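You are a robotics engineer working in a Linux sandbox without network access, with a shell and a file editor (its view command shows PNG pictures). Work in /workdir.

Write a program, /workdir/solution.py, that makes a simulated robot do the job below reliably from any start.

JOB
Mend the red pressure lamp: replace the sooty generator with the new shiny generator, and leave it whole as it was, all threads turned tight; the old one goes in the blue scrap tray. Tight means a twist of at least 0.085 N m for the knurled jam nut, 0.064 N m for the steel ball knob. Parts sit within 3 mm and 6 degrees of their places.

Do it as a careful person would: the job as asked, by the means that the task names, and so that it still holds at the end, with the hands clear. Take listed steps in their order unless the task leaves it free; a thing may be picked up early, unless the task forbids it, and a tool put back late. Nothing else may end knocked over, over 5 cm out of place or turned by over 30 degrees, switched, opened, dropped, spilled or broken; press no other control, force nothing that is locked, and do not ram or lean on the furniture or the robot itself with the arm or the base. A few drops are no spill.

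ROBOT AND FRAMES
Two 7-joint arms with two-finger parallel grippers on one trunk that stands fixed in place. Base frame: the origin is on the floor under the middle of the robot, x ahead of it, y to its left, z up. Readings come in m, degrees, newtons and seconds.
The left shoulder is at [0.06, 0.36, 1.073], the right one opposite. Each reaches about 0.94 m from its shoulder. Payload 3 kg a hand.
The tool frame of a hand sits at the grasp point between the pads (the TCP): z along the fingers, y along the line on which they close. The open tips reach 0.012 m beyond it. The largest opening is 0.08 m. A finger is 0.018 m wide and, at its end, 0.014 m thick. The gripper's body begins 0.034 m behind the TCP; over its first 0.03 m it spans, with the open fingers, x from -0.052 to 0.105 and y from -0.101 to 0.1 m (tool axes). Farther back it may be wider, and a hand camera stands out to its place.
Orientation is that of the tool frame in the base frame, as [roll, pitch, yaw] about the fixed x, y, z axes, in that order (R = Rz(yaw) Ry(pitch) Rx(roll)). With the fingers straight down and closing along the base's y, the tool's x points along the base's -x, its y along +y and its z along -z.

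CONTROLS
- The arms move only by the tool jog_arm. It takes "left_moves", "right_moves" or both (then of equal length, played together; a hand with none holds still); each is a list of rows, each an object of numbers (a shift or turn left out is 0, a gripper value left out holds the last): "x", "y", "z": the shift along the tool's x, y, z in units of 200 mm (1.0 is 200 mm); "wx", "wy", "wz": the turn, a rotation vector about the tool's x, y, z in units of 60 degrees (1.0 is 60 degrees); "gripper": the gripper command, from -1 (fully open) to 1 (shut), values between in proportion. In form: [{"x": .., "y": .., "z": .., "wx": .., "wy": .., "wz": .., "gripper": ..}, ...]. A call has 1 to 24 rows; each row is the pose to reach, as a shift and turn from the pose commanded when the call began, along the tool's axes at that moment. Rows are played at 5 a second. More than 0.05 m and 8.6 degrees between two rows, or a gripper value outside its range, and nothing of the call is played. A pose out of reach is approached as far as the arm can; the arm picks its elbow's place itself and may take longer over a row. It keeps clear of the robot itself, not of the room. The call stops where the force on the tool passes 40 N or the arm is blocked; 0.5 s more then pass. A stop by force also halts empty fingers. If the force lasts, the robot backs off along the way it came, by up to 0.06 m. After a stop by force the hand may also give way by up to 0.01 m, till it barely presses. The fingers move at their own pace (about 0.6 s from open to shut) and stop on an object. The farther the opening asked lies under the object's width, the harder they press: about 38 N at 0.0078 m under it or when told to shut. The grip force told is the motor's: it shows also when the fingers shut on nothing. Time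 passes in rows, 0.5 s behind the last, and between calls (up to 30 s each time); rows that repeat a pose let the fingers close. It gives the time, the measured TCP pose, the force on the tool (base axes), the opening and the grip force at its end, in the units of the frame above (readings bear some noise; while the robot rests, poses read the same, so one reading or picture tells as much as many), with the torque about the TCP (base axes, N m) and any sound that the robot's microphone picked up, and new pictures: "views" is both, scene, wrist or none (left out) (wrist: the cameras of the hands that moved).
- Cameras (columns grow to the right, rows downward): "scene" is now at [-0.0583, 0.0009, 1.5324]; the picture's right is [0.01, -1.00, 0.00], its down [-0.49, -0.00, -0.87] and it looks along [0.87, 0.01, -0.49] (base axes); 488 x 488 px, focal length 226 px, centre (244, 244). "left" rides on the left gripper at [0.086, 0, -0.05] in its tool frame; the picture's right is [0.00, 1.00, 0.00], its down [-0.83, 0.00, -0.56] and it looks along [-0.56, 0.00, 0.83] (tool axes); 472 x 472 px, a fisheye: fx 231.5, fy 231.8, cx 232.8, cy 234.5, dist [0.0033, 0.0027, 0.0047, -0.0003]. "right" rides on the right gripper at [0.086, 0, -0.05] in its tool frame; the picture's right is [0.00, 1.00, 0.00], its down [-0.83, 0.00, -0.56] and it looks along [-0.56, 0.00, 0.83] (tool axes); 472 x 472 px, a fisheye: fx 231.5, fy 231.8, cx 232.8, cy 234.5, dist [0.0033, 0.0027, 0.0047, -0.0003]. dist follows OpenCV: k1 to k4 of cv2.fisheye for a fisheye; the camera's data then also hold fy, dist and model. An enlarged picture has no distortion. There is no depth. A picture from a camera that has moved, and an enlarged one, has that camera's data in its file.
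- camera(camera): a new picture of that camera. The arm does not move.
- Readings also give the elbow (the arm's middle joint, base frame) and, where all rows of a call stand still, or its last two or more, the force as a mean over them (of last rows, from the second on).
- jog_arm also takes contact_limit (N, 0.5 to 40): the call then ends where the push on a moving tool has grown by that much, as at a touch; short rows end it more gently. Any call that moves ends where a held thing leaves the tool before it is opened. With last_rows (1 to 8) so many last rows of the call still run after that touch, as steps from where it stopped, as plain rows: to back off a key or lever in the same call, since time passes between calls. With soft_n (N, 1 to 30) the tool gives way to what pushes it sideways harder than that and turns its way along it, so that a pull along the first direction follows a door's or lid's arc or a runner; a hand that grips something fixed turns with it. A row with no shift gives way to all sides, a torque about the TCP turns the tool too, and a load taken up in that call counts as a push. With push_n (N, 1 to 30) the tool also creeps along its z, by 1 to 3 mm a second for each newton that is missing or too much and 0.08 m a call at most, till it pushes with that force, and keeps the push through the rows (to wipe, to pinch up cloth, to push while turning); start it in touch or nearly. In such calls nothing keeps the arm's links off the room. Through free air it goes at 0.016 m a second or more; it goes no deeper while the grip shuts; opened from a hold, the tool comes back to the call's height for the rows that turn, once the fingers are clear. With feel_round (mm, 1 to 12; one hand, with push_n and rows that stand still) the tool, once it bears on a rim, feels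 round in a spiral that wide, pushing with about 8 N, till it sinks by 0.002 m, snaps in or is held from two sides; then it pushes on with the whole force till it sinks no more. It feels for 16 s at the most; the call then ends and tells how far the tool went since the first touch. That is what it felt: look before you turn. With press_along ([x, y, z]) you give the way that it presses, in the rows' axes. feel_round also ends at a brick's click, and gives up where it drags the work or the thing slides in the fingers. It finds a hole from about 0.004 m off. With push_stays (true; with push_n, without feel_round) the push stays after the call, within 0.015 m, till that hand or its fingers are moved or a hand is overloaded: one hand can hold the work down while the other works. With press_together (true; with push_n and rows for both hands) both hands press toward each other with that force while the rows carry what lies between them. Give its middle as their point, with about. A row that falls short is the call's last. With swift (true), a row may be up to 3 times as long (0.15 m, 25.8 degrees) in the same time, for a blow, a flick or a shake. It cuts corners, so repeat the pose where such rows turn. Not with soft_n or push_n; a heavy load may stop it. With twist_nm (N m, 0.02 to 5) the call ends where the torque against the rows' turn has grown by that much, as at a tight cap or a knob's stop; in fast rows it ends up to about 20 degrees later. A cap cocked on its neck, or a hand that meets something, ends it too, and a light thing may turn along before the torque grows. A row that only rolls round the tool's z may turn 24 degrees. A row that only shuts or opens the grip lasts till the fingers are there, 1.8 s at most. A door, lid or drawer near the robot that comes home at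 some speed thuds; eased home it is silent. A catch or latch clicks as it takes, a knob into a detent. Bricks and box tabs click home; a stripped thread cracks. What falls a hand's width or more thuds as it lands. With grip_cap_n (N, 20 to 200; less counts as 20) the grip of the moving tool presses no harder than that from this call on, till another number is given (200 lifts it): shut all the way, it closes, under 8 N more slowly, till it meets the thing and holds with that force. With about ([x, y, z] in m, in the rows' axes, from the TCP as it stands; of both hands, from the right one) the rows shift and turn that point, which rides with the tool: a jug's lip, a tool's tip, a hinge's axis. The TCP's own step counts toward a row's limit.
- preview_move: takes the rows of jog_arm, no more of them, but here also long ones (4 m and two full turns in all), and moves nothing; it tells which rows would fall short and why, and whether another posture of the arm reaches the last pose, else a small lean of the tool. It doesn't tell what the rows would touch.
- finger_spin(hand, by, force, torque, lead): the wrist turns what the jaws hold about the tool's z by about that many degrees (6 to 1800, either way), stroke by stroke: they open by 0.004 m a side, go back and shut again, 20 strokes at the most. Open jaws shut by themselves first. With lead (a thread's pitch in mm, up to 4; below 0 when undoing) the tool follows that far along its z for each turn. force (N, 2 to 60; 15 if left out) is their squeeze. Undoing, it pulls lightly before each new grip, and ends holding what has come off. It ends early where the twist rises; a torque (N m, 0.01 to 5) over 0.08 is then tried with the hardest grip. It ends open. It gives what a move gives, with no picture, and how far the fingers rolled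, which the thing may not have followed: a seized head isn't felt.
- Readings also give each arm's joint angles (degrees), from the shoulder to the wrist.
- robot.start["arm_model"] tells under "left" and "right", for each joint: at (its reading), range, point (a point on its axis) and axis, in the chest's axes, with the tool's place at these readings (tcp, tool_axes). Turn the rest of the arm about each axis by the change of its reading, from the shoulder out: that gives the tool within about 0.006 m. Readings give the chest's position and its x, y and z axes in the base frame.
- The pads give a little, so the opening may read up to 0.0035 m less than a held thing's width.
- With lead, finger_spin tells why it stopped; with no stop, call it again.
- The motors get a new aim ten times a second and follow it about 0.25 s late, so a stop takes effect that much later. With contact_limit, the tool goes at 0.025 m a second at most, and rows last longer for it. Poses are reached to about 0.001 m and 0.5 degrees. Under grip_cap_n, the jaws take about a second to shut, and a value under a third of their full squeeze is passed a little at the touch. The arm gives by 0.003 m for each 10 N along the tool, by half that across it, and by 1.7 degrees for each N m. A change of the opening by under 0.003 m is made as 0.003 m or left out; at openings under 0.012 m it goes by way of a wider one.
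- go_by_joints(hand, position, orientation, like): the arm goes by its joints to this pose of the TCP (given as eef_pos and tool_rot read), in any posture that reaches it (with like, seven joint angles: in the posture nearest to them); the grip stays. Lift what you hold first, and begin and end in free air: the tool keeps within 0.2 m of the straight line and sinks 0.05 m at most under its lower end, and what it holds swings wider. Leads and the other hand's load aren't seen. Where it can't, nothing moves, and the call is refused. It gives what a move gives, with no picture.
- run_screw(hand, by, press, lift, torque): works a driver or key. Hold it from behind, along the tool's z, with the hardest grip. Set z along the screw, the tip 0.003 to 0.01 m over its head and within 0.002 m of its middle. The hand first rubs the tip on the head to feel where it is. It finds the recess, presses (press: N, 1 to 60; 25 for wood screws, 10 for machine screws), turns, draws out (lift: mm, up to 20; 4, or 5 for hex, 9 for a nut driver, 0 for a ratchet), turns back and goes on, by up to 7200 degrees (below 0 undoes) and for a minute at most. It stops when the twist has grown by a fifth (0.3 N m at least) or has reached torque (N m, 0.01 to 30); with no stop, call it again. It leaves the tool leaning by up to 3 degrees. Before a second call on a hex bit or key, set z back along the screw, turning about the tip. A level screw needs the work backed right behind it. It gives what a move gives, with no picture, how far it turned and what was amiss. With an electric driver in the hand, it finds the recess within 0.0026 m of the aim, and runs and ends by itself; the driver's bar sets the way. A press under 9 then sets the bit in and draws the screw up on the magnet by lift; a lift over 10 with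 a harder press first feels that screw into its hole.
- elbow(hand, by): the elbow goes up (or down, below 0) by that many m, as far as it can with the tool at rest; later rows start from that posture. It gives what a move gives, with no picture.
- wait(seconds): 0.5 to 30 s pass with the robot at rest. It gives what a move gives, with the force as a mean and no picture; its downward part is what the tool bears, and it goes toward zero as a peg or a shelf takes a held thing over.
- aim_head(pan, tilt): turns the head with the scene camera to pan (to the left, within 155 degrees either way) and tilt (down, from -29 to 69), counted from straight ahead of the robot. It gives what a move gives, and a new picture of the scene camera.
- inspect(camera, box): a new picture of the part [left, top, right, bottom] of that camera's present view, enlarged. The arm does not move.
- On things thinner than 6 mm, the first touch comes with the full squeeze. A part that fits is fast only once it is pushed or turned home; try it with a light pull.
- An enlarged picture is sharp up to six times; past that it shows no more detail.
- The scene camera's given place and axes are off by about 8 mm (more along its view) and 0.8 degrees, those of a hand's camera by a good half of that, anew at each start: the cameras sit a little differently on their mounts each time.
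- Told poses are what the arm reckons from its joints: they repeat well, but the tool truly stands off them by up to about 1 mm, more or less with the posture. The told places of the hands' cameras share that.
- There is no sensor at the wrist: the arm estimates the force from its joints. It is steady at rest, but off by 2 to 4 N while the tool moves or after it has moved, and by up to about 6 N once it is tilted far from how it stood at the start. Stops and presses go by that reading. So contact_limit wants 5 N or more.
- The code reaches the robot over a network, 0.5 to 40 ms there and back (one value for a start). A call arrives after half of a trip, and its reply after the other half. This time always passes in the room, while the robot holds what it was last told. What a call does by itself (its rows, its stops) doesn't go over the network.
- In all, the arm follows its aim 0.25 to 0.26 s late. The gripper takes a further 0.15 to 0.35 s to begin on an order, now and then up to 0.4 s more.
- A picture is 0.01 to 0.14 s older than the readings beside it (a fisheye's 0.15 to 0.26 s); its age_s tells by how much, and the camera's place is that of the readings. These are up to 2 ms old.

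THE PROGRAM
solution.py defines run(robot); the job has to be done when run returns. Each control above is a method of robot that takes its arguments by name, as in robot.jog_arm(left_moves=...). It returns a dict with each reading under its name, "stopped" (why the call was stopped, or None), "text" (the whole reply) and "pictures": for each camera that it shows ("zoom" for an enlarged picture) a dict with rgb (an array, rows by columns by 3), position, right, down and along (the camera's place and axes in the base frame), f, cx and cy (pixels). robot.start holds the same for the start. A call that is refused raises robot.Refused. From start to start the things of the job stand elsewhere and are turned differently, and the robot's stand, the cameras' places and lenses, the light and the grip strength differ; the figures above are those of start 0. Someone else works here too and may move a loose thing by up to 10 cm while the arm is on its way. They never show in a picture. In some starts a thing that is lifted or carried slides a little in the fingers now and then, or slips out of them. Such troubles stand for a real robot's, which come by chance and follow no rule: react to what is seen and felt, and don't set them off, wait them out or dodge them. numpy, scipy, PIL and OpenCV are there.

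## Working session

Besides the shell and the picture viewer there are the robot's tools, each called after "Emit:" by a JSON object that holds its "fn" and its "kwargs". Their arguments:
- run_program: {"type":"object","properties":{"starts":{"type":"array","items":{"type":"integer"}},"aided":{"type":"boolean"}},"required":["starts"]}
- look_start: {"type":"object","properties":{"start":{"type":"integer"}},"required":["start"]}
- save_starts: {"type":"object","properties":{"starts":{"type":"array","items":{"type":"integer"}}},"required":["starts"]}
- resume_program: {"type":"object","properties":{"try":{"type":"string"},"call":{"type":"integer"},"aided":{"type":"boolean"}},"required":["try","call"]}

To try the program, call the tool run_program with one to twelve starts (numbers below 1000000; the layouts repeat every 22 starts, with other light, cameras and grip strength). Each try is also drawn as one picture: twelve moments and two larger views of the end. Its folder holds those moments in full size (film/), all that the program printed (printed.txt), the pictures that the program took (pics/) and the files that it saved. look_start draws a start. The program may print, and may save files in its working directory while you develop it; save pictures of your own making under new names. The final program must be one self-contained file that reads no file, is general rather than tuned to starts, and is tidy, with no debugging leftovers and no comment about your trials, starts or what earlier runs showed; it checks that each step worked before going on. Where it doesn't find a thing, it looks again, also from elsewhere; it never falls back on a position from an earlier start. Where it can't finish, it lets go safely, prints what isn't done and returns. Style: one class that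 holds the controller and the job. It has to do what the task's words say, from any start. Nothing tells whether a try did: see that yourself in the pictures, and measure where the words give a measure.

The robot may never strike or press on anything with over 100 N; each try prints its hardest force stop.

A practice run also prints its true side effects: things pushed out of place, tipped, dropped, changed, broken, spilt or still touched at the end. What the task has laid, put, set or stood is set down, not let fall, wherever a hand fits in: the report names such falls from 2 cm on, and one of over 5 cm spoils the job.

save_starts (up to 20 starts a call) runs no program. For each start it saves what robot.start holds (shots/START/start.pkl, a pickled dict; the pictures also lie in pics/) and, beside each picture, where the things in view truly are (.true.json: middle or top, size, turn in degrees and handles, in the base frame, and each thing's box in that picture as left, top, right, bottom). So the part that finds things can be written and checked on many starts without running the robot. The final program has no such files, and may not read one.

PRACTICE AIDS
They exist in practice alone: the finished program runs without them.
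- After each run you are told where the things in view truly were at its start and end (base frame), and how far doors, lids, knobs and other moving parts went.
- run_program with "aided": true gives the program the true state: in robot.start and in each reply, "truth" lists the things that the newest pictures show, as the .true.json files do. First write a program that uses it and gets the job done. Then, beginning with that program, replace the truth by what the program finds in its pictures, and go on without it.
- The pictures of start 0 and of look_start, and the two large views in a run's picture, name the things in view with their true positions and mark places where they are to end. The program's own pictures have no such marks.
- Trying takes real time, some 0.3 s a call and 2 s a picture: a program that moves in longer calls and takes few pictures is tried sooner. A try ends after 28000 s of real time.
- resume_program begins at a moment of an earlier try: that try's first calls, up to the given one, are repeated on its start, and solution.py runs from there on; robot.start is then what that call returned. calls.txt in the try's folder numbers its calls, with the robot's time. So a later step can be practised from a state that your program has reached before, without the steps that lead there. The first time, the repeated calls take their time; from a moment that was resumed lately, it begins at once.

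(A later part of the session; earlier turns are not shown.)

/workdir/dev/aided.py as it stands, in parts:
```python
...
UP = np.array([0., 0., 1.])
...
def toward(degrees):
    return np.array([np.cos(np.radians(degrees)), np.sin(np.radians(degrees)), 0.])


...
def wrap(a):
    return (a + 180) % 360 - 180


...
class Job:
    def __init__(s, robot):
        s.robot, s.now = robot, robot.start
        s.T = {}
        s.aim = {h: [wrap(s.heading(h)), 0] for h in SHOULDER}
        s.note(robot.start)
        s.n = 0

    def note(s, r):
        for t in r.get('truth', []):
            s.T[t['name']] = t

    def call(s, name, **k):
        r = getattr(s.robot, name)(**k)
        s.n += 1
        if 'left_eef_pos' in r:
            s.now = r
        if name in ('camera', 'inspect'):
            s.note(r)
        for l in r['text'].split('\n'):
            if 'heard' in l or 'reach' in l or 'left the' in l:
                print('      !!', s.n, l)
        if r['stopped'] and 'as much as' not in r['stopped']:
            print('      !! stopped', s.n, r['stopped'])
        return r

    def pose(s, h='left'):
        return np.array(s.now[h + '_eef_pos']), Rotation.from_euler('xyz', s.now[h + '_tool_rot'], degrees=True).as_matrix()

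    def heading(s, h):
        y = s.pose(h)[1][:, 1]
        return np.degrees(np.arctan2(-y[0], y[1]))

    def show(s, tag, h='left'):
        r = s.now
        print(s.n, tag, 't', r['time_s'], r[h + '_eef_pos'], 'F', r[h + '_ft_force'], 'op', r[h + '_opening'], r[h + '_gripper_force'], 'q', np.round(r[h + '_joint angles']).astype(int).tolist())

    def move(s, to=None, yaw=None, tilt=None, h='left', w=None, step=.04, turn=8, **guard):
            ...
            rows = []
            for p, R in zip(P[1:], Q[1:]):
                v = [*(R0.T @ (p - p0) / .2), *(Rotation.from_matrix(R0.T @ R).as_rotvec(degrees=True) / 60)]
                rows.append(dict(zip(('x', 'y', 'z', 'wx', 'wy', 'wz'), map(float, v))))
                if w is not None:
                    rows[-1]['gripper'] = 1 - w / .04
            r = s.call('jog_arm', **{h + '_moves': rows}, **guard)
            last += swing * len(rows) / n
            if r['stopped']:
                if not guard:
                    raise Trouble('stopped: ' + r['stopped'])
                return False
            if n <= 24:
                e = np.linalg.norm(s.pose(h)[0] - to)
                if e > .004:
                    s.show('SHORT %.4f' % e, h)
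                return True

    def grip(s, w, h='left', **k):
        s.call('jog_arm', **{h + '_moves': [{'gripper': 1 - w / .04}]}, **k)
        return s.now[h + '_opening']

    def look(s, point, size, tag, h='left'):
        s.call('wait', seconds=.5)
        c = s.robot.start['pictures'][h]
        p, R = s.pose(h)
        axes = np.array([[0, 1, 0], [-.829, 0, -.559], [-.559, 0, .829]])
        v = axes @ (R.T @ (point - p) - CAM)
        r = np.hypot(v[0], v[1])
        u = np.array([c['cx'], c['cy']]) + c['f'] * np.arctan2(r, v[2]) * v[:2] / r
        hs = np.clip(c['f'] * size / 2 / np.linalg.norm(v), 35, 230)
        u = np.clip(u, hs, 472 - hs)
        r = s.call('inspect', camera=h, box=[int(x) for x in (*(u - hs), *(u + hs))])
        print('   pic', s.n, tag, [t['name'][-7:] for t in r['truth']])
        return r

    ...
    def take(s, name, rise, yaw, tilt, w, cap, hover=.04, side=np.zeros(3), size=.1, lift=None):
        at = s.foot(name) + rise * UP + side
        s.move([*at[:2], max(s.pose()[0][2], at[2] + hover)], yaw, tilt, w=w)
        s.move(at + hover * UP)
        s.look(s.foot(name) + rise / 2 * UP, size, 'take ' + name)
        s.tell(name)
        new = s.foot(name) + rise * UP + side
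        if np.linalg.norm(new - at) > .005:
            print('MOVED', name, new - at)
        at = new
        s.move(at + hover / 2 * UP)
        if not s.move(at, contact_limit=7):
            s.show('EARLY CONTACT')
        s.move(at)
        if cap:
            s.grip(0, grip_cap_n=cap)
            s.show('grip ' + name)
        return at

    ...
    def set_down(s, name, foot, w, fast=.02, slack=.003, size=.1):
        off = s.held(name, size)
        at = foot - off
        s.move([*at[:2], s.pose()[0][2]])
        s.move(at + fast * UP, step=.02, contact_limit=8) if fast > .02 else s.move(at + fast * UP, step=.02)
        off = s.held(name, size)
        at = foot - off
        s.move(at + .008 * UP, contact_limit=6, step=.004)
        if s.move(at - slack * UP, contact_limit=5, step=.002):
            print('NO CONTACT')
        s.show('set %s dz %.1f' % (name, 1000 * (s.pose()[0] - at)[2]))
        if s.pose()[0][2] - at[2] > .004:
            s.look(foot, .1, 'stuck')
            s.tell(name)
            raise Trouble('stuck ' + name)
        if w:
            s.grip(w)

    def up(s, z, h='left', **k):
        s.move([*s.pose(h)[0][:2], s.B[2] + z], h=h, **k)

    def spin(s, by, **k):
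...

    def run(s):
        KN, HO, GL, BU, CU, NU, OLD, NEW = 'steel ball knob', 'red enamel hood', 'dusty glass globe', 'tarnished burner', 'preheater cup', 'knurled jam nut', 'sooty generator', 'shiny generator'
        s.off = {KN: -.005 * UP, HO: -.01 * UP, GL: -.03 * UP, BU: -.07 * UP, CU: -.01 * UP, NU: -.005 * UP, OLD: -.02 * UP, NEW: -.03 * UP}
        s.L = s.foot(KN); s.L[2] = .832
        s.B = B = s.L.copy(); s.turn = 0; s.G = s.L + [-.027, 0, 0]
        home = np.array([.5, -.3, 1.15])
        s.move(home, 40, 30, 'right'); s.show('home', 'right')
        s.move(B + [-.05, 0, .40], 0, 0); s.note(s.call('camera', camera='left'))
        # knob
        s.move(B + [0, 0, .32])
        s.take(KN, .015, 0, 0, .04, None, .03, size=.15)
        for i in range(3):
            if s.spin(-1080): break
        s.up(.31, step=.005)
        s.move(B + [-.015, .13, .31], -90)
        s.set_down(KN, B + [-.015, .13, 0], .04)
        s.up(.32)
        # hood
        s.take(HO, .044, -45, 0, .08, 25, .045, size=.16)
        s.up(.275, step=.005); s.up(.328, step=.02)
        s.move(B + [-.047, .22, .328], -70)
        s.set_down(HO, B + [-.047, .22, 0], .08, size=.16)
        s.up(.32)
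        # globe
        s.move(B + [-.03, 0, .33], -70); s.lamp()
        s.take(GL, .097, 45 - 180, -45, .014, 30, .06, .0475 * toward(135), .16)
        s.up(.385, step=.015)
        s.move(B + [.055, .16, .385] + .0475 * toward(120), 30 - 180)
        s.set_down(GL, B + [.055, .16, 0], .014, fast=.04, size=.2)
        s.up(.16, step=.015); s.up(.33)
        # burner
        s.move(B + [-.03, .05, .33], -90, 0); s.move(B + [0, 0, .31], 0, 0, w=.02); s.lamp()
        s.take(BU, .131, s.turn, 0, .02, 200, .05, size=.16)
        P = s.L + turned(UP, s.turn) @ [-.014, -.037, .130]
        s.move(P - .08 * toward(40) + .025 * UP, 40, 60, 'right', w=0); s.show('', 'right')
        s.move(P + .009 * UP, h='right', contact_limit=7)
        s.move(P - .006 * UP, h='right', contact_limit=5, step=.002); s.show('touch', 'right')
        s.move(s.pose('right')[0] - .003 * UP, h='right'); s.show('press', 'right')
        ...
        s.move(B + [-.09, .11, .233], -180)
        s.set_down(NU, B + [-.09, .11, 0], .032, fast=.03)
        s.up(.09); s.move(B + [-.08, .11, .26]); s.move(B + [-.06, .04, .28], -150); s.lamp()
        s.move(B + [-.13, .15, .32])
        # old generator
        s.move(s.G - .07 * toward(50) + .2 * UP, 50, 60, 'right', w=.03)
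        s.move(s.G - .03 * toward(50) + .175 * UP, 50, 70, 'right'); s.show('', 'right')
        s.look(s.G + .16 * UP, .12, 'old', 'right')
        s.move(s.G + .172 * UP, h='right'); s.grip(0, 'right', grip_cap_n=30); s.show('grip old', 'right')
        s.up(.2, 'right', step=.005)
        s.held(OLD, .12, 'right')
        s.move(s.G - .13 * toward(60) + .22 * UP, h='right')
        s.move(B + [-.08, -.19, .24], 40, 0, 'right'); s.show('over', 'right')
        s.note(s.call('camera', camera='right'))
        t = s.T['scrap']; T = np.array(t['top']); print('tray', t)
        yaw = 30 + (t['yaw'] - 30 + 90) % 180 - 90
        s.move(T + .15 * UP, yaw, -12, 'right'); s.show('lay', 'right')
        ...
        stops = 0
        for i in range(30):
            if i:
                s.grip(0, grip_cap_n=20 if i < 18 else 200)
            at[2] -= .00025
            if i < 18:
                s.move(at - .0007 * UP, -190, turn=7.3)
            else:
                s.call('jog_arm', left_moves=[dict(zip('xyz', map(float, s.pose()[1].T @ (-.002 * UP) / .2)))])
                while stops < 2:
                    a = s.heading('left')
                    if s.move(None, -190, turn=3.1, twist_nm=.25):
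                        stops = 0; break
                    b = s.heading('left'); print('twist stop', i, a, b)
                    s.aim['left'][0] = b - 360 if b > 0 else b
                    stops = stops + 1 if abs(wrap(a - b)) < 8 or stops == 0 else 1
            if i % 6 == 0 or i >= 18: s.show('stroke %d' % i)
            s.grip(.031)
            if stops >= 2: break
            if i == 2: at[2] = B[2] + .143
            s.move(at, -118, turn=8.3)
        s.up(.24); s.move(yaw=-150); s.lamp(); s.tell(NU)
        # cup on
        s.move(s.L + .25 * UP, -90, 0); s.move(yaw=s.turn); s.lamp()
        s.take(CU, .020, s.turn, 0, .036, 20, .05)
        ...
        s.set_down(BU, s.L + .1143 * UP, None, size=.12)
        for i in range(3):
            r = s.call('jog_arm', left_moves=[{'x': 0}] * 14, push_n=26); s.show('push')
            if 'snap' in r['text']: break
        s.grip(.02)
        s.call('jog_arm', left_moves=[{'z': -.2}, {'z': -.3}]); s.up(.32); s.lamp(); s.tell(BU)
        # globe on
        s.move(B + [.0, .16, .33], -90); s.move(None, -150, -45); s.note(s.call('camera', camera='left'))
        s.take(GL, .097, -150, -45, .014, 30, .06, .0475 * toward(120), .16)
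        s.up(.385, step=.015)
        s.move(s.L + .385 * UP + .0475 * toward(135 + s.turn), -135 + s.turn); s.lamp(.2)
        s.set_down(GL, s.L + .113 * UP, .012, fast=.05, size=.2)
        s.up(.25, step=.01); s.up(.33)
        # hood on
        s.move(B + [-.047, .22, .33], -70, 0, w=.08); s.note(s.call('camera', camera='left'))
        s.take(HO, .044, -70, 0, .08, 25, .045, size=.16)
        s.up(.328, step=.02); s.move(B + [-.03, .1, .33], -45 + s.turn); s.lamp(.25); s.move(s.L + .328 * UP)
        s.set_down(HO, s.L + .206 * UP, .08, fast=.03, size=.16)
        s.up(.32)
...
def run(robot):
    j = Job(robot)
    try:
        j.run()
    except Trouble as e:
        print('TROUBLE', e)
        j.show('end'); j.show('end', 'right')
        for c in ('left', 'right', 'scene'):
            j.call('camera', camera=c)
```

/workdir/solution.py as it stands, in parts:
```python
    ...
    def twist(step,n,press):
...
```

```bash
cd /workdir; df -h . | tail -1; python - <<'EOF'
s=open('dev/aided.py').read()
s=s.replace("""        for t in r.get('truth', []):
            s.T[t['name']] = t
""","""        for t in r.get('truth', []):
            o = s.T.get(t['name'])
            k = 'centre' if 'centre' in t else 'top'
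            if o and k in o and k in t and t['name'] != s.busy and 'mantle' not in t['name'] and np.linalg.norm(np.subtract(o[k], t[k])) > .006:
                print('   CHANGED', s.n, t['name'], o[k], '->', t[k], o.get('yaw'), t.get('yaw'), t.get('tilt'))
            s.T[t['name']] = t
""")
s=s.replace("        s.T = {}\n","        s.T = {}; s.busy = None; s.log = []; s.tag = ''; s.n = 0\n")
s=s.replace("""            s.note(r)
        for l""","""            s.note(r)
            s.log.append(dict(tag=s.tag, kind=name, cam=k['camera'], n=s.n, now={a: b for a, b in s.now.items() if a not in ('pictures', 'truth', 'arm_model')}, truth=r['truth'], T=dict(s.T)))
            s.tag = ''
        for l""")
s=s.replace("""        r = s.call('inspect', camera=h, box=[int(x) for x in (*(u - hs), *(u + hs))])
        print('   pic', s.n, tag, [t['name'][-7:] for t in r['truth']])
""","""        s.tag = tag
        r = s.call('inspect', camera=h, box=[int(x) for x in (*(u - hs), *(u + hs))])
""")
s=s.replace("""        if cap:
            s.grip(0""","""        s.busy = name
        if cap:
            s.grip(0""")
s=s.replace("""        if w:
            s.grip(w)
""","""        if w:
            s.grip(w)
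        s.T[name] = dict(s.T[name], centre=list(np.array(s.T[name]['centre']) + s.pose()[0] - before))
        s.busy = None
""")
s=s.replace("""        at = foot - off
        s.move(at + .008""","""        at = foot - off; before = s.pose()[0]
        s.move(at + .008""")
s=s.replace("""        s.move(B + [-.05, 0, .40], 0, 0); s.note(s.call('camera', camera='left'))
""","""        s.move([.55, .15, 1.30], 0, 15); s.call('wait', seconds=.5); s.tag = 'overview'; s.call('camera', camera='left')
        H = B + .235 * UP
        for yaw, tilt, off in ((70, 0, [0, 0, .08]), (0, 20, [0, 0, .09]), (0, 0, [-.02, 0, .085]), (-90, 0, [0, 0, .08]), (-180, -45, [-.05, 0, .10]), (-120, -45, [-.03, -.03, .11]), (-150, -20, [-.06, -.03, .14])):
            s.move(H + off, yaw, tilt); s.look(H, .17, 'calib'); s.tag = 'calibfull'; s.call('camera', camera='left')
        s.look(s.pose()[0], .125, 'fingers'); s.grip(.012); s.look(s.pose()[0], .06, 'fingers'); s.grip(.04)
        s.move(B + [-.03, 0, .33], -90, 0)
""")
s=s.replace("s.move(B + [0, 0, .32])\n","s.move(B + [0, 0, .32], 0, 0)\n")
s=s.replace("s.take(GL, .097, 45 - 180, -45, .014, 30, .06, .0475 * toward(135), .16)","s.take(GL, .098, 40 - 180, -45, .012, 30, .06, .0475 * toward(130), .16)")
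s=s.replace("s.up(.16, step=.015); s.up(.33)","s.up(.16, step=.015); s.look(B + [.055, .16, .03], .13, 'block'); s.up(.33)")
s=s.replace("s.take(GL, .097, -150, -45, .014","s.take(GL, .098, -150, -45, .012").replace(".0475 * toward(135 + s.turn), -135 + s.turn)",".0475 * toward(130 + s.turn), -140 + s.turn)")
old=s[s.index("                s.call('jog_arm', left_moves=[dict(zip('xyz'"):s.index("            if i % 6 == 0 or i >= 18")]
s=s.replace(old,"""                if s.twist(3.1, 19):
                    stops = 2 if s.twist(1.5, 8) else 0
""")
s=s.replace("    def run(s):","""    def twist(s, step, n, press=.007):
        p, R = s.pose(); rows = []
        for d, a in [(press / 2, 0), (press, 0), (press, 0)] + [(press, -step * (i + 1)) for i in range(n)] + [(press, -step * n), (0, -step * n)]:
            rows.append(dict(zip(('x', 'y', 'z', 'wx', 'wy', 'wz'), map(float, [*(R.T @ (-d * UP) / .2), *(R.T @ UP * a / 60)]))))
        a = s.heading('left')
        r = s.call('jog_arm', left_moves=rows, twist_nm=.25)
        s.show('turned %.1f' % wrap(s.heading('left') - a))
        s.aim['left'][0] += wrap(s.heading('left') - s.aim['left'][0])
        return r['stopped']

    def run(s):""")
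s=s.replace("s.move(s.G + .172 * UP, h='right');","s.busy = OLD; s.move(s.G + .172 * UP, h='right');")
s=s.replace("""        for c in ('left', 'right', 'scene'):
            j.call('camera', camera=c)
""","""        for c in ('left', 'right', 'scene'):
            j.call('camera', camera=c)
    finally:
        import pickle
        pickle.dump(j.log, open('log.pkl', 'wb'))
""")
s=s.replace("""            if r['stopped']:
                if not guard:""","""            if r['stopped']:
                if not guard or 'as much as' not in r['stopped']:
                    print(r['text'])""")
open('dev/aided.py','w').write(s)
EOF
python -c "import ast;ast.parse(open('dev/aided.py').read())"; grep -n "stopped'\]" -A3 dev/aided.py | sed -n 1,24p; cp dev/aided.py solution.py
```

```text
/dev/vda        252G  1.8G   80G   3% /
73:        if r['stopped'] and 'as much as' not in r['stopped']:
74:            print('      !! stopped', s.n, r['stopped'])
75-        return r
76-
77-    def pose(s, h='left'):
--
113:            if r['stopped']:
114:                if not guard or 'as much as' not in r['stopped']:
115-                    print(r['text'])
116:                    raise Trouble('stopped: ' + r['stopped'])
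117-                return False
118-            if n <= 24:
119-                e = np.linalg.norm(s.pose(h)[0] - to)
--
219:        return r['stopped']
220-
221-    def twist(s, step, n, press=.007):
222-        p, R = s.pose(); rows = []
--
229:        return r['stopped']
230-
231-    def run(s):
232-        KN, HO, GL, BU, CU, NU, OLD, NEW = 'steel ball knob', 'red enamel hood', 'dusty glass globe', 'tarnished burner', 'preheater cup', 'knurled jam nut', 'sooty generator', 'shiny generator'
```

Emit:
{"fn": "run_program", "kwargs": {"starts": [0,1,3,4,5,6,8,9,10,11,12,14], "aided": true}}

```text
start 0: the program ran to its end; ended at 1172 s after 584 calls; force stops 0; side effects: none; picture: runs/039_start0/film.png
truly, at the start (base frame, m): shiny generator middle [0.695, 0.025, 0.877], turned -90.0 degrees; preheater cup middle [0.728, 0.16, 0.984], turned -90.0 degrees; dusty glass globe middle [0.755, 0.16, 0.995], turned -90.0 degrees; red enamel hood middle [0.755, 0.16, 1.064], turned -90.0 degrees; knurled jam nut middle [0.728, 0.16, 0.963], turned -90.0 degrees; tarnished burner middle [0.742, 0.16, 1.024], turned -90.0 degrees; steel ball knob middle [0.755, 0.16, 1.103], turned -90.0 degrees; scrap top [0.81, -0.045, 0.836], turned -90.0 degrees
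truly, at the end (base frame, m): preheater cup middle [0.726, 0.159, 0.984], turned -93.0 degrees; dusty glass globe middle [0.753, 0.157, 0.995], turned -88.0 degrees; red enamel hood middle [0.753, 0.157, 1.064], turned -93.0 degrees; knurled jam nut middle [0.726, 0.159, 0.963], turned 96.0 degrees; tarnished burner middle [0.74, 0.158, 1.024], turned -94.0 degrees; steel ball knob middle [0.753, 0.157, 1.103], turned -83.0 degrees; sooty generator middle [0.805, -0.043, 0.84], turned 1.0 degrees; scrap top [0.802, -0.046, 0.836], turned -90.0 degrees; red lamp fount middle [0.753, 0.157, 0.896], turned -93.0 degrees; repair board middle [0.755, 0.16, 0.833], turned -90.0 degrees; filler cap middle [0.963, 0.197, 0.968], turned -90.0 degrees
truly, parts that move: fuel valve wheel turns from 0 (shut) to 180 (open) degrees: 0 at the start, 0 to 0 on the way, 0 at the end; lantern bail turns from 0 (shut) to 160 (open) degrees: -0 at the start, -0 to -0 on the way, -0 at the end; right mantle holder turns from 0 (shut) to 8 (open) degrees: -0 at the start, -0 to -0 on the way, -0 at the end; generator jam nut turns from 0 (shut) to 1440 (open) degrees: 0 at the start, 0 to 0 on the way, 0 at the end; left mantle holder turns from 0 (shut) to 8 (open) degrees: 0 at the start, 0 to 0 on the way, 0 at the end; pump plunger slides from 0 (shut) to 90 (open) mm: 0 at the start, 0 to 0 on the way, 0 at the end; lighter trigger slides from 0 (shut) to 9 (open) mm: -0 at the start, -0 to -0 on the way, -0 at the end
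.3]
525 held t 953.5 [0.7237, 0.1933, 1.0933] F [-1.2, 0.2, -2.3] op 0.0042 32.1 q [11, 14, 10, 106, -57, 48, -87]
527 set dusty glass globe dz -0.1 t 958.2 [0.7234, 0.1942, 1.0432] F [-2.9, 2.6, -1.8] op 0.0042 31.9 q [11, 17, 9, 108, -62, 45, -82]
       red enamel hood [0.708, 0.38, 0.858] -115.0 0 [0.832, 0.885] foot-tcp [ -0.2  -1.3 -89.1]
540 grip red enamel hood t 973.8 [0.708, 0.3804, 0.8756] F [-1.6, 1.2, 2.0] op 0.0574 22.3 q [-5, 31, 4, 105, -3, 44, -70]
       lamp [0.753 0.157 0.832] -3.0 0
       red enamel hood [0.752, 0.157, 1.143] -93.0 0 [1.117, 1.17] foot-tcp [ -0.5   0.  -43.4]
547 held t 982.0 [0.7525, 0.157, 1.1604] F [-2.2, 3.1, -2.4] op 0.0574 21.7 q [12, 36, 8, 54, -5, 90, -30]
       red enamel hood [0.754, 0.157, 1.094] -94.0 0 [1.068, 1.121] foot-tcp [  0.3   0.7 -43.5]
551 held t 986.2 [0.7537, 0.1563, 1.1115] F [-1.2, 3.0, 0.3] op 0.0574 22.4 q [11, 34, 8, 65, -4, 82, -30]
553 set red enamel hood dz -0.1 t 989.9 [0.7526, 0.1567, 1.0814] F [-2.5, 1.6, 0.1] op 0.0574 22.1 q [11, 33, 8, 70, -4, 77, -29]
       steel ball knob [0.74, 0.29, 0.843] 180.0 0 [0.832, 0.855] foot-tcp [ -0.1   1.4 -54.9]
565 grip steel ball knob t 1002.1 [0.7403, 0.29, 0.847] F [-0.8, 2.1, -3.2] op 0.0244 22.8 q [-2, 40, 10, 95, -9, 46, -79]
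       lamp [0.753 0.157 0.832] -3.0 0
       steel ball knob [0.754, 0.157, 1.134] -90.0 0 [1.122, 1.145] foot-tcp [  0.4  -0.3 -15.4]
571 held t 1010.7 [0.7536, 0.1573, 1.1374] F [-1.7, 1.4, -3.0] op 0.0244 22.6 q [15, 34, 3, 60, -2, 86, 17]
       steel ball knob [0.753, 0.158, 1.122] -90.0 0 [1.11, 1.133] foot-tcp [  0.4   0.5 -15.2]
575 held t 1013.1 [0.7526, 0.1575, 1.1252] F [-0.3, 0.8, 0.4] op 0.0244 22.7 q [14, 33, 3, 63, -1, 84, 17]
577 set steel ball knob dz -0.2 t 1015.9 [0.753, 0.1571, 1.113] F [2.5, 3.3, -0.6] op 0.0244 23.2 q [15, 33, 3, 64, -2, 82, 17]
578 spin 1080.0 t 1080.3 [0.753, 0.1574, 1.1104] F [-0.9, 2.0, -0.5] op 0.0385 0.0 q [-1, 36, 27, 64, -16, 83, -157]
579 spin 940.0 t 1142.8 [0.7536, 0.1571, 1.1085] F [1.3, 4.1, -0.4] op 0.0385 0.0 q [-4, 37, 32, 65, -20, 83, -196]
      !! stopped 580 the twist at the wrist rose to the torque asked for
580 spin 129.0 t 1168.2 [0.7536, 0.1576, 1.1085] F [0.5, 2.9, -1.4] op 0.0385 0.0 q [4, 34, 18, 66, -11, 81, -103]
   CHANGED 582 steel ball knob [np.float64(0.7534), np.float64(0.1576), np.float64(1.1098000000000003)] -> [0.753, 0.157, 1.103] -90.0 -83.0 0
       steel ball knob [0.753, 0.157, 1.103] -83.0 0 [1.092, 1.115] foot-tcp [ -0.6  -0.6 -16.6]

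start 1: the program ran to its end; ended at 989 s after 561 calls; force stops 0; side effects: none; picture: runs/039_start1/film.png
truly, at the start (base frame, m): shiny generator middle [0.695, 0.075, 0.877], turned -90.0 degrees; preheater cup middle [0.728, 0.21, 0.984], turned -90.0 degrees; dusty glass globe middle [0.755, 0.21, 0.995], turned -90.0 degrees; red enamel hood middle [0.755, 0.21, 1.064], turned -90.0 degrees; knurled jam nut middle [0.728, 0.21, 0.963], turned -90.0 degrees; tarnished burner middle [0.742, 0.21, 1.024], turned -90.0 degrees; steel ball knob middle [0.755, 0.21, 1.103], turned -90.0 degrees; scrap top [0.783, 0.054, 0.836], turned 91.0 degrees
truly, at the end (base frame, m): preheater cup middle [0.73, 0.198, 0.984], turned -97.0 degrees; dusty glass globe middle [0.757, 0.205, 0.995], turned -72.0 degrees; red enamel hood middle [0.758, 0.205, 1.064], turned -77.0 degrees; knurled jam nut middle [0.731, 0.199, 0.963], turned 105.0 degrees; tarnished burner middle [0.744, 0.202, 1.024], turned -77.0 degrees; steel ball knob middle [0.741, 0.339, 0.843], turned 178.0 degrees; sooty generator middle [0.784, 0.048, 0.84], turned 7.0 degrees; scrap top [0.783, 0.054, 0.836], turned 91.0 degrees; red lamp fount middle [0.756, 0.205, 0.896], turned -77.0 degrees; repair board middle [0.755, 0.21, 0.833], turned -90.0 degrees; filler cap middle [0.963, 0.247, 0.968], turned -90.0 degrees; blue scrap tray middle [0.783, 0.054, 0.843], turned 91.0 degrees; pressure lantern middle [1.04, 0.25, 1.052], turned -90.0 degrees; plywood work stand middle [1.05, 0.231, 0.852], turned -84.0 degrees; looped generator tube middle [1.03, 0.246, 1.069], turned -90.0 degrees; hard foam pad middle [1.08, 0.472, 0.84], turned -90.0 degrees
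truly, parts that move: lantern bail turns from 0 (shut) to 160 (open) degrees: -0 at the start, -0 to -0 on the way, -0 at the end; left mantle holder turns from 0 (shut) to 8 (open) degrees: 0 at the start, 0 to 0 on the way, 0 at the end; generator jam nut turns from 0 (shut) to 1440 (open) degrees: 0 at the start, 0 to 0 on the way, 0 at the end; right mantle holder turns from 0 (shut) to 8 (open) degrees: -0 at the start, -0 to -0 on the way, -0 at the end; fuel valve wheel turns from 0 (shut) to 180 (open) degrees: 0 at the start, 0 to 0 on the way, 0 at the end; pump plunger slides from 0 (shut) to 90 (open) mm: 0 at the start, 0 to 0 on the way, 0 at the end
ass globe [0.755, 0.205, 1.046] -72.0 0 [0.996, 1.096] foot-tcp [ 38.6 -26.9 -98.6]
524 held t 946.8 [0.7164, 0.2319, 1.0946] F [-0.5, 1.5, -2.1] op 0.0042 25.0 q [86, 60, -88, 106, 27, 48, -127]
526 set dusty glass globe dz -0.1 t 951.8 [0.7169, 0.2319, 1.0435] F [-0.4, 1.7, -1.1] op 0.0042 24.3 q [86, 62, -84, 108, 29, 43, -126]
       red enamel hood [0.709, 0.43, 0.858] -115.0 0 [0.832, 0.885] foot-tcp [  0.6   0.3 -88.9]
539 grip red enamel hood t 966.0 [0.7086, 0.43, 0.8761] F [-1.3, 0.3, -0.4] op 0.0574 22.5 q [47, 59, -66, 100, 60, 65, -109]
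       lamp [0.756 0.205 0.832] 13.0 0
       red enamel hood [0.756, 0.205, 1.142] -77.0 0 [1.116, 1.169] foot-tcp [  0.   -0.2 -44.3]
546 held t 974.3 [0.756, 0.2052, 1.1603] F [-0.9, 1.2, -0.5] op 0.0574 22.6 q [49, 54, -79, 56, 54, 101, -39]
       red enamel hood [0.756, 0.205, 1.095] -77.0 0 [1.069, 1.122] foot-tcp [  0.1  -0.1 -43.9]
550 held t 978.5 [0.7559, 0.2051, 1.1129] F [-0.5, -0.5, -1.1] op 0.0574 22.7 q [54, 55, -78, 66, 54, 95, -42]
552 set red enamel hood dz 0.2 t 982.2 [0.7562, 0.2049, 1.0821] F [-0.6, 0.4, 0.1] op 0.0574 22.9 q [56, 57, -79, 70, 56, 92, -43]
      !! stopped 558 stopped in row 7 (left hand): the arm was blocked; the commanded pose is now the measured one
time_s: 989.1
left_eef_pos: [0.7409, 0.3393, 0.9197]
left_tool_rot: [180.0, -0.1, 89.8]
left_ft_force: [-0.2, 1.0, 0.2]
left_moment: [0.0, -0.08, 0.02]
left_opening: 0.0398
left_gripper_force: 0.0
left_joint angles: [51.2, 57.5, -67.0, 91.6, 55.7, 69.8, -117.5]
left_elbow: [0.297, 0.186, 1.215]
right_eef_pos: [0.4998, -0.3, 1.1508]
right_tool_rot: [-179.7, 29.9, -139.8]
right_ft_force: [1.1, -2.0, 0.7]
right_moment: [0.21, 0.31, -0.15]
right_opening: 0.0199
right_gripper_force: 0.0
right_joint angles: [44.4, -42.4, -37.5, 147.9, -14.5, 41.6, -22.5]
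right_elbow: [-0.0219, -0.511, 1.351]
left joints allow a turn about the tool's z of: [110.0, -240.0]
the left forearm leant on something, up to 17 N
chest position: [0.0003, -0.0, 1.073]
chest axes: [[1.0, 0.0, 0.0], [0.0, 1.0, 0.0], [0.0, 0.0, 1.0]]
stops so far: 1
stopped in row 7 (left hand): the arm was blocked; the commanded pose is now the measured one
TROUBLE stopped: stopped in row 7 (left hand): the arm was blocked; the commanded pose is now the measured one
558 end t 989.1 [0.7409, 0.3393, 0.9197] F [-0.2, 1.0, 0.2] op 0.0398 0.0 q [51, 58, -67, 92, 56, 70, -118]
558 end t 989.1 [0.4998, -0.3, 1.1508] F [1.1, -2.0, 0.7] op 0.0199 0.0 q [44, -42, -38, 148, -14, 42, -22]

start 3: the program ran to its end; ended at 1164 s after 582 calls; force stops 0; side effects: none; picture: runs/039_start3/film.png
truly, at the start (base frame, m): shiny generator middle [0.645, -0.125, 0.877], turned -90.0 degrees; preheater cup middle [0.678, 0.01, 0.984], turned -90.0 degrees; dusty glass globe middle [0.705, 0.01, 0.995], turned -90.0 degrees; red enamel hood middle [0.705, 0.01, 1.064], turned -90.0 degrees; knurled jam nut middle [0.678, 0.01, 0.963], turned -90.0 degrees; tarnished burner middle [0.692, 0.01, 1.024], turned -90.0 degrees; steel ball knob middle [0.705, 0.01, 1.103], turned -90.0 degrees; scrap top [0.76, -0.195, 0.836], turned -90.0 degrees
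truly, at the end (base frame, m): preheater cup middle [0.675, 0.011, 0.984], turned -92.0 degrees; dusty glass globe middle [0.702, 0.009, 0.995], turned -90.0 degrees; red enamel hood middle [0.702, 0.008, 1.064], turned -96.0 degrees; knurled jam nut middle [0.676, 0.01, 0.963], turned 102.0 degrees; tarnished burner middle [0.689, 0.009, 1.024], turned -96.0 degrees; steel ball knob middle [0.702, 0.008, 1.103], turned -102.0 degrees; sooty generator middle [0.759, -0.195, 0.84], turned 2.0 degrees; scrap top [0.759, -0.195, 0.836], turned -90.0 degrees; red lamp fount middle [0.702, 0.008, 0.896], turned -95.0 degrees; blue scrap tray middle [0.759, -0.195, 0.843], turned -90.0 degrees; repair board middle [0.705, 0.01, 0.833], turned -90.0 degrees; filler cap middle [0.913, 0.047, 0.968], turned -90.0 degrees
truly, parts that move: lantern bail turns from 0 (shut) to 160 (open) degrees: -0 at the start, -0 to -0 on the way, -0 at the end; generator jam nut turns from 0 (shut) to 1440 (open) degrees: 0 at the start, 0 to 0 on the way, 0 at the end; fuel valve wheel turns from 0 (shut) to 180 (open) degrees: 0 at the start, 0 to 0 on the way, 0 at the end; right mantle holder turns from 0 (shut) to 8 (open) degrees: -0 at the start, -0 to -0 on the way, -0 at the end; left mantle holder turns from 0 (shut) to 8 (open) degrees: 0 at the start, 0 to 0 on the way, 0 at the end; pump plunger slides from 0 (shut) to 90 (open) mm: 0 at the start, 0 to 0 on the way, 0 at the end; lighter trigger slides from 0 (shut) to 9 (open) mm: -0 at the start, -0 to -0 on the way, -0 at the end
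23 held t 942.8 [0.6741, 0.0452, 1.093] F [2.6, 1.7, 0.7] op 0.0041 35.4 q [23, 18, 14, 99, -56, 60, -80]
525 set dusty glass globe dz 0.3 t 947.5 [0.6739, 0.0467, 1.0433] F [3.2, 1.1, 1.7] op 0.0041 36.4 q [23, 21, 14, 102, -60, 57, -76]
       red enamel hood [0.659, 0.23, 0.858] -115.0 0 [0.832, 0.885] foot-tcp [  1.5   0.4 -88.9]
538 grip red enamel hood t 962.9 [0.6595, 0.2295, 0.8754] F [0.9, 2.6, 0.6] op 0.0576 21.3 q [6, 26, 6, 113, -4, 41, -55]
       lamp [0.702 0.008 0.832] -5.0 0
       red enamel hood [0.701, 0.009, 1.143] -95.0 0 [1.117, 1.17] foot-tcp [ -0.8   0.2 -43.3]
545 held t 972.0 [0.7018, 0.0088, 1.1603] F [-0.5, 1.5, -0.8] op 0.0576 21.6 q [23, 40, 12, 48, -7, 93, -18]
       red enamel hood [0.703, 0.007, 1.095] -95.0 0 [1.068, 1.121] foot-tcp [ -0.3  -0.3 -43.5]
549 held t 977.0 [0.7033, 0.0073, 1.1115] F [1.7, 3.3, 0.0] op 0.0576 21.5 q [22, 37, 12, 59, -7, 84, -18]
551 set red enamel hood dz -0.1 t 981.0 [0.7027, 0.0083, 1.0814] F [0.8, -0.1, 2.7] op 0.0576 21.5 q [21, 36, 12, 65, -7, 79, -18]
       steel ball knob [0.69, 0.14, 0.843] 166.0 0 [0.832, 0.855] foot-tcp [  1.3  -0.6 -55.4]
563 grip steel ball knob t 993.4 [0.69, 0.1401, 0.8474] F [0.5, 0.9, 0.8] op 0.024 21.4 q [8, 38, 13, 100, -11, 44, -64]
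       lamp [0.702 0.008 0.832] -5.0 0
       steel ball knob [0.701, 0.008, 1.134] -104.0 0 [1.122, 1.146] foot-tcp [  0.    0.2 -16. ]
569 held t 1002.0 [0.701, 0.0078, 1.138] F [1.1, 2.1, -0.9] op 0.024 21.3 q [25, 38, 6, 54, -4, 88, 30]
       steel ball knob [0.702, 0.008, 1.122] -104.0 0 [1.111, 1.134] foot-tcp [  0.   -0.2 -15.2]
573 held t 1004.5 [0.702, 0.0082, 1.1262] F [2.4, 3.2, -1.3] op 0.024 21.2 q [25, 37, 6, 58, -4, 86, 30]
575 set steel ball knob dz 0.3 t 1007.2 [0.7028, 0.0077, 1.1135] F [0.2, 2.4, -1.5] op 0.024 21.5 q [25, 37, 6, 59, -4, 85, 30]
576 spin 1080.0 t 1071.7 [0.7027, 0.0079, 1.1112] F [2.3, -0.4, -0.7] op 0.0382 0.0 q [12, 40, 28, 58, -18, 86, -145]
577 spin 950.0 t 1134.6 [0.702, 0.0082, 1.108] F [2.1, 1.0, 1.5] op 0.0382 0.1 q [8, 40, 34, 60, -22, 85, -193]
      !! stopped 578 the twist at the wrist rose to the torque asked for
578 spin 112.0 t 1159.2 [0.7023, 0.0071, 1.1075] F [2.4, 1.6, -1.6] op 0.0379 0.1 q [18, 38, 18, 60, -12, 84, -84]
   CHANGED 580 steel ball knob [np.float64(0.7027999999999999), np.float64(0.007499999999999998), np.float64(1.1093)] -> [0.702, 0.008, 1.103] -104.0 -102.0 0
       steel ball knob [0.702, 0.008, 1.103] -102.0 0 [1.092, 1.115] foot-tcp [ -0.3   0.9 -15.5]

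start 4: the program ran to its end; ended at 1154 s after 582 calls; force stops 0; side effects: none; picture: runs/039_start4/film.png
truly, at the start (base frame, m): shiny generator middle [0.595, -0.025, 0.877], turned -90.0 degrees; preheater cup middle [0.628, 0.11, 0.984], turned -90.0 degrees; dusty glass globe middle [0.655, 0.11, 0.995], turned -90.0 degrees; red enamel hood middle [0.655, 0.11, 1.064], turned -90.0 degrees; knurled jam nut middle [0.628, 0.11, 0.963], turned -90.0 degrees; tarnished burner middle [0.642, 0.11, 1.024], turned -90.0 degrees; steel ball knob middle [0.655, 0.11, 1.103], turned -90.0 degrees; scrap top [0.71, -0.095, 0.836], turned -90.0 degrees
truly, at the end (base frame, m): preheater cup middle [0.625, 0.11, 0.984], turned -91.0 degrees; dusty glass globe middle [0.652, 0.108, 0.995], turned -85.0 degrees; red enamel hood middle [0.652, 0.108, 1.064], turned -93.0 degrees; knurled jam nut middle [0.625, 0.109, 0.963], turned 105.0 degrees; tarnished burner middle [0.639, 0.108, 1.024], turned -92.0 degrees; steel ball knob middle [0.652, 0.108, 1.103], turned -89.0 degrees; sooty generator middle [0.71, -0.093, 0.84], turned 3.0 degrees; scrap top [0.71, -0.095, 0.836], turned -90.0 degrees; red lamp fount middle [0.652, 0.108, 0.896], turned -92.0 degrees; blue scrap tray middle [0.71, -0.095, 0.843], turned -90.0 degrees; repair board middle [0.655, 0.11, 0.833], turned -90.0 degrees; filler cap middle [0.863, 0.147, 0.968], turned -90.0 degrees
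truly, parts that move: lantern bail turns from 0 (shut) to 160 (open) degrees: -0 at the start, -0 to -0 on the way, -0 at the end; left mantle holder turns from 0 (shut) to 8 (open) degrees: 0 at the start, 0 to 0 on the way, 0 at the end; generator jam nut turns from 0 (shut) to 1440 (open) degrees: 0 at the start, 0 to 0 on the way, 0 at the end; fuel valve wheel turns from 0 (shut) to 180 (open) degrees: 0 at the start, 0 to 0 on the way, 0 at the end; right mantle holder turns from 0 (shut) to 8 (open) degrees: -0 at the start, -0 to -0 on the way, -0 at the end; pump plunger slides from 0 (shut) to 90 (open) mm: 0 at the start, 0 to 0 on the way, 0 at the end; lighter trigger slides from 0 (shut) to 9 (open) mm: -0 at the start, -0 to -0 on the way, -0 at the end
 -36.2 -97.6]
523 held t 935.4 [0.6223, 0.1442, 1.0926] F [-0.5, -0.1, -1.3] op 0.0042 36.0 q [13, 2, 17, 120, -56, 54, -79]
NO CONTACT
525 set dusty glass globe dz -0.3 t 939.9 [0.6226, 0.1435, 1.0423] F [-0.6, 0.1, 2.4] op 0.0042 35.7 q [13, 6, 17, 122, -61, 51, -72]
527 SHORT 0.0043 t 943.0 [0.6222, 0.143, 1.0778] F [0.2, -0.5, -2.7] op 0.0121 0.0 q [13, 4, 17, 120, -58, 53, -77]
       red enamel hood [0.608, 0.33, 0.858] -115.0 0 [0.832, 0.885] foot-tcp [  1.1  -0.6 -89.4]
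538 grip red enamel hood t 955.6 [0.6082, 0.33, 0.8759] F [0.9, -0.2, -1.3] op 0.0575 21.2 q [0, 18, 4, 128, -1, 35, -66]
       lamp [0.652 0.108 0.832] -2.0 0
       red enamel hood [0.653, 0.108, 1.142] -92.0 1 [1.115, 1.169] foot-tcp [  0.7  -0.2 -44.4]
545 held t 963.5 [0.6523, 0.1082, 1.1594] F [2.4, 3.3, -2.3] op 0.0575 22.1 q [12, 16, 14, 85, -4, 80, -21]
       red enamel hood [0.652, 0.108, 1.095] -92.0 0 [1.068, 1.122] foot-tcp [  0.7  -0.3 -44.3]
549 held t 967.7 [0.6513, 0.1083, 1.1123] F [0.3, -0.6, -2.1] op 0.0575 21.8 q [11, 16, 14, 92, -4, 73, -22]
551 set red enamel hood dz -0.5 t 971.3 [0.6515, 0.1082, 1.0818] F [-0.3, -1.3, -0.5] op 0.0575 21.3 q [11, 16, 14, 96, -4, 68, -21]
       steel ball knob [0.641, 0.24, 0.843] -179.0 0 [0.832, 0.855] foot-tcp [  0.8  -0.7 -54.6]
563 grip steel ball knob t 983.3 [0.6413, 0.2404, 0.8466] F [0.8, 0.3, -1.2] op 0.0244 21.4 q [2, 27, 10, 118, -7, 36, -74]
       lamp [0.652 0.108 0.832] -2.0 0
       steel ball knob [0.653, 0.108, 1.135] -88.0 0 [1.123, 1.146] foot-tcp [  0.5   0.3 -14.6]
569 held t 991.8 [0.6525, 0.1077, 1.1376] F [0.8, 1.3, -1.1] op 0.0244 21.1 q [13, 16, 11, 88, -3, 77, 25]
       steel ball knob [0.652, 0.109, 1.121] -88.0 0 [1.11, 1.133] foot-tcp [  0.4   0.5 -14.4]
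573 held t 994.2 [0.6516, 0.1085, 1.1244] F [0.4, 0.3, -0.3] op 0.0244 20.9 q [13, 16, 11, 91, -3, 74, 25]
575 set steel ball knob dz -0.1 t 997.2 [0.652, 0.108, 1.1123] F [3.9, 0.9, -0.4] op 0.0244 22.0 q [13, 16, 11, 92, -3, 72, 25]
576 spin 1080.0 t 1062.2 [0.6523, 0.1078, 1.1095] F [-0.5, 0.0, -0.5] op 0.0384 0.1 q [-1, 18, 28, 92, -8, 73, -153]
577 spin 940.0 t 1124.7 [0.6521, 0.1081, 1.1069] F [1.8, 1.3, -2.8] op 0.0384 0.1 q [-4, 18, 32, 92, -10, 73, -192]
      !! stopped 578 the twist at the wrist rose to the torque asked for
578 spin 136.0 t 1150.0 [0.6523, 0.1078, 1.1065] F [1.2, 0.6, -1.1] op 0.0385 0.0 q [4, 17, 22, 92, -7, 72, -103]
       steel ball knob [0.652, 0.108, 1.103] -89.0 0 [1.092, 1.115] foot-tcp [ -0.3   0.2 -14.5]

start 5: the program ran to its end; ended at 1185 s after 582 calls; force stops 0; side effects: none; picture: runs/039_start5/film.png
truly, at the start (base frame, m): shiny generator middle [0.695, 0.025, 0.877], turned -90.0 degrees; preheater cup middle [0.728, 0.16, 0.984], turned -90.0 degrees; dusty glass globe middle [0.755, 0.16, 0.995], turned -90.0 degrees; red enamel hood middle [0.755, 0.16, 1.064], turned -90.0 degrees; steel ball knob middle [0.755, 0.16, 1.103], turned -90.0 degrees; scrap top [0.718, -0.069, 0.836], turned -47.0 degrees
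truly, at the end (base frame, m): preheater cup middle [0.725, 0.161, 0.984], turned -96.0 degrees; dusty glass globe middle [0.752, 0.158, 0.995], turned -91.0 degrees; red enamel hood middle [0.752, 0.158, 1.064], turned -95.0 degrees; knurled jam nut middle [0.726, 0.16, 0.963], turned 97.0 degrees; tarnished burner middle [0.739, 0.159, 1.024], turned -96.0 degrees; steel ball knob middle [0.752, 0.158, 1.103], turned -87.0 degrees; sooty generator middle [0.717, -0.071, 0.84], turned -136.0 degrees; scrap top [0.717, -0.07, 0.836], turned -47.0 degrees; red lamp fount middle [0.752, 0.158, 0.896], turned -96.0 degrees; blue scrap tray middle [0.717, -0.07, 0.843], turned -47.0 degrees; repair board middle [0.755, 0.16, 0.833], turned -90.0 degrees
truly, parts that move: lantern bail turns from 0 (shut) to 160 (open) degrees: -0 at the start, -0 to -0 on the way, -0 at the end; generator jam nut turns from 0 (shut) to 1440 (open) degrees: 0 at the start, 0 to 0 on the way, 0 at the end; fuel valve wheel turns from 0 (shut) to 180 (open) degrees: 0 at the start, 0 to 0 on the way, 0 at the end; right mantle holder turns from 0 (shut) to 8 (open) degrees: -0 at the start, -0 to -0 on the way, -0 at the end; left mantle holder turns from 0 (shut) to 8 (open) degrees: 0 at the start, 0 to 0 on the way, 0 at the end; pump plunger slides from 0 (shut) to 90 (open) mm: 0 at the start, 0 to 0 on the way, 0 at the end; lighter trigger slides from 0 (shut) to 9 (open) mm: -0 at the start, -0 to -0 on the way, -0 at the end
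d t 965.0 [0.7245, 0.1966, 1.0932] F [-2.3, 1.8, -1.2] op 0.0043 27.4 q [10, 13, 10, 107, -57, 45, -89]
525 set dusty glass globe dz 0.5 t 969.9 [0.7242, 0.1956, 1.0437] F [-1.4, 2.3, 1.7] op 0.0043 28.0 q [10, 16, 9, 109, -63, 42, -83]
       red enamel hood [0.708, 0.38, 0.858] -115.0 0 [0.832, 0.885] foot-tcp [  0.2  -0.4 -89. ]
538 grip red enamel hood t 984.8 [0.7082, 0.3805, 0.8757] F [-0.4, 0.7, 0.2] op 0.0575 24.6 q [-5, 31, 4, 105, -2, 44, -70]
       lamp [0.752 0.158 0.832] -6.0 0
       red enamel hood [0.752, 0.158, 1.143] -96.0 0 [1.116, 1.17] foot-tcp [  0.7   0.  -44.2]
545 held t 992.9 [0.7513, 0.158, 1.1602] F [0.1, -0.3, -1.4] op 0.0575 24.5 q [11, 35, 8, 55, -5, 90, -33]
       red enamel hood [0.752, 0.158, 1.095] -96.0 0 [1.068, 1.122] foot-tcp [  0.2   0.2 -44.2]
549 held t 997.1 [0.7518, 0.1578, 1.1122] F [1.3, 0.9, -1.0] op 0.0575 24.7 q [11, 33, 8, 65, -5, 82, -32]
551 set red enamel hood dz -0.4 t 1000.9 [0.7518, 0.1574, 1.0818] F [-1.2, 1.0, 1.2] op 0.0575 24.5 q [10, 33, 8, 70, -5, 77, -32]
       steel ball knob [0.74, 0.29, 0.843] 180.0 0 [0.832, 0.855] foot-tcp [  0.1  -1.2 -54.9]
563 grip steel ball knob t 1012.5 [0.7396, 0.2908, 0.847] F [0.4, -0.1, 1.8] op 0.0245 24.7 q [-2, 40, 10, 95, -8, 46, -79]
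       lamp [0.752 0.158 0.832] -6.0 0
       steel ball knob [0.754, 0.158, 1.134] -90.0 0 [1.122, 1.145] foot-tcp [  0.5  -0.3 -15. ]
569 held t 1021.1 [0.7535, 0.1583, 1.137] F [-0.1, 2.1, 1.1] op 0.0245 24.9 q [15, 34, 3, 60, -2, 86, 17]
       steel ball knob [0.752, 0.158, 1.122] -90.0 0 [1.11, 1.133] foot-tcp [  0.6   0.  -15.1]
573 held t 1023.6 [0.7514, 0.158, 1.1251] F [0.2, 1.3, -0.9] op 0.0245 24.8 q [14, 33, 3, 63, -2, 84, 17]
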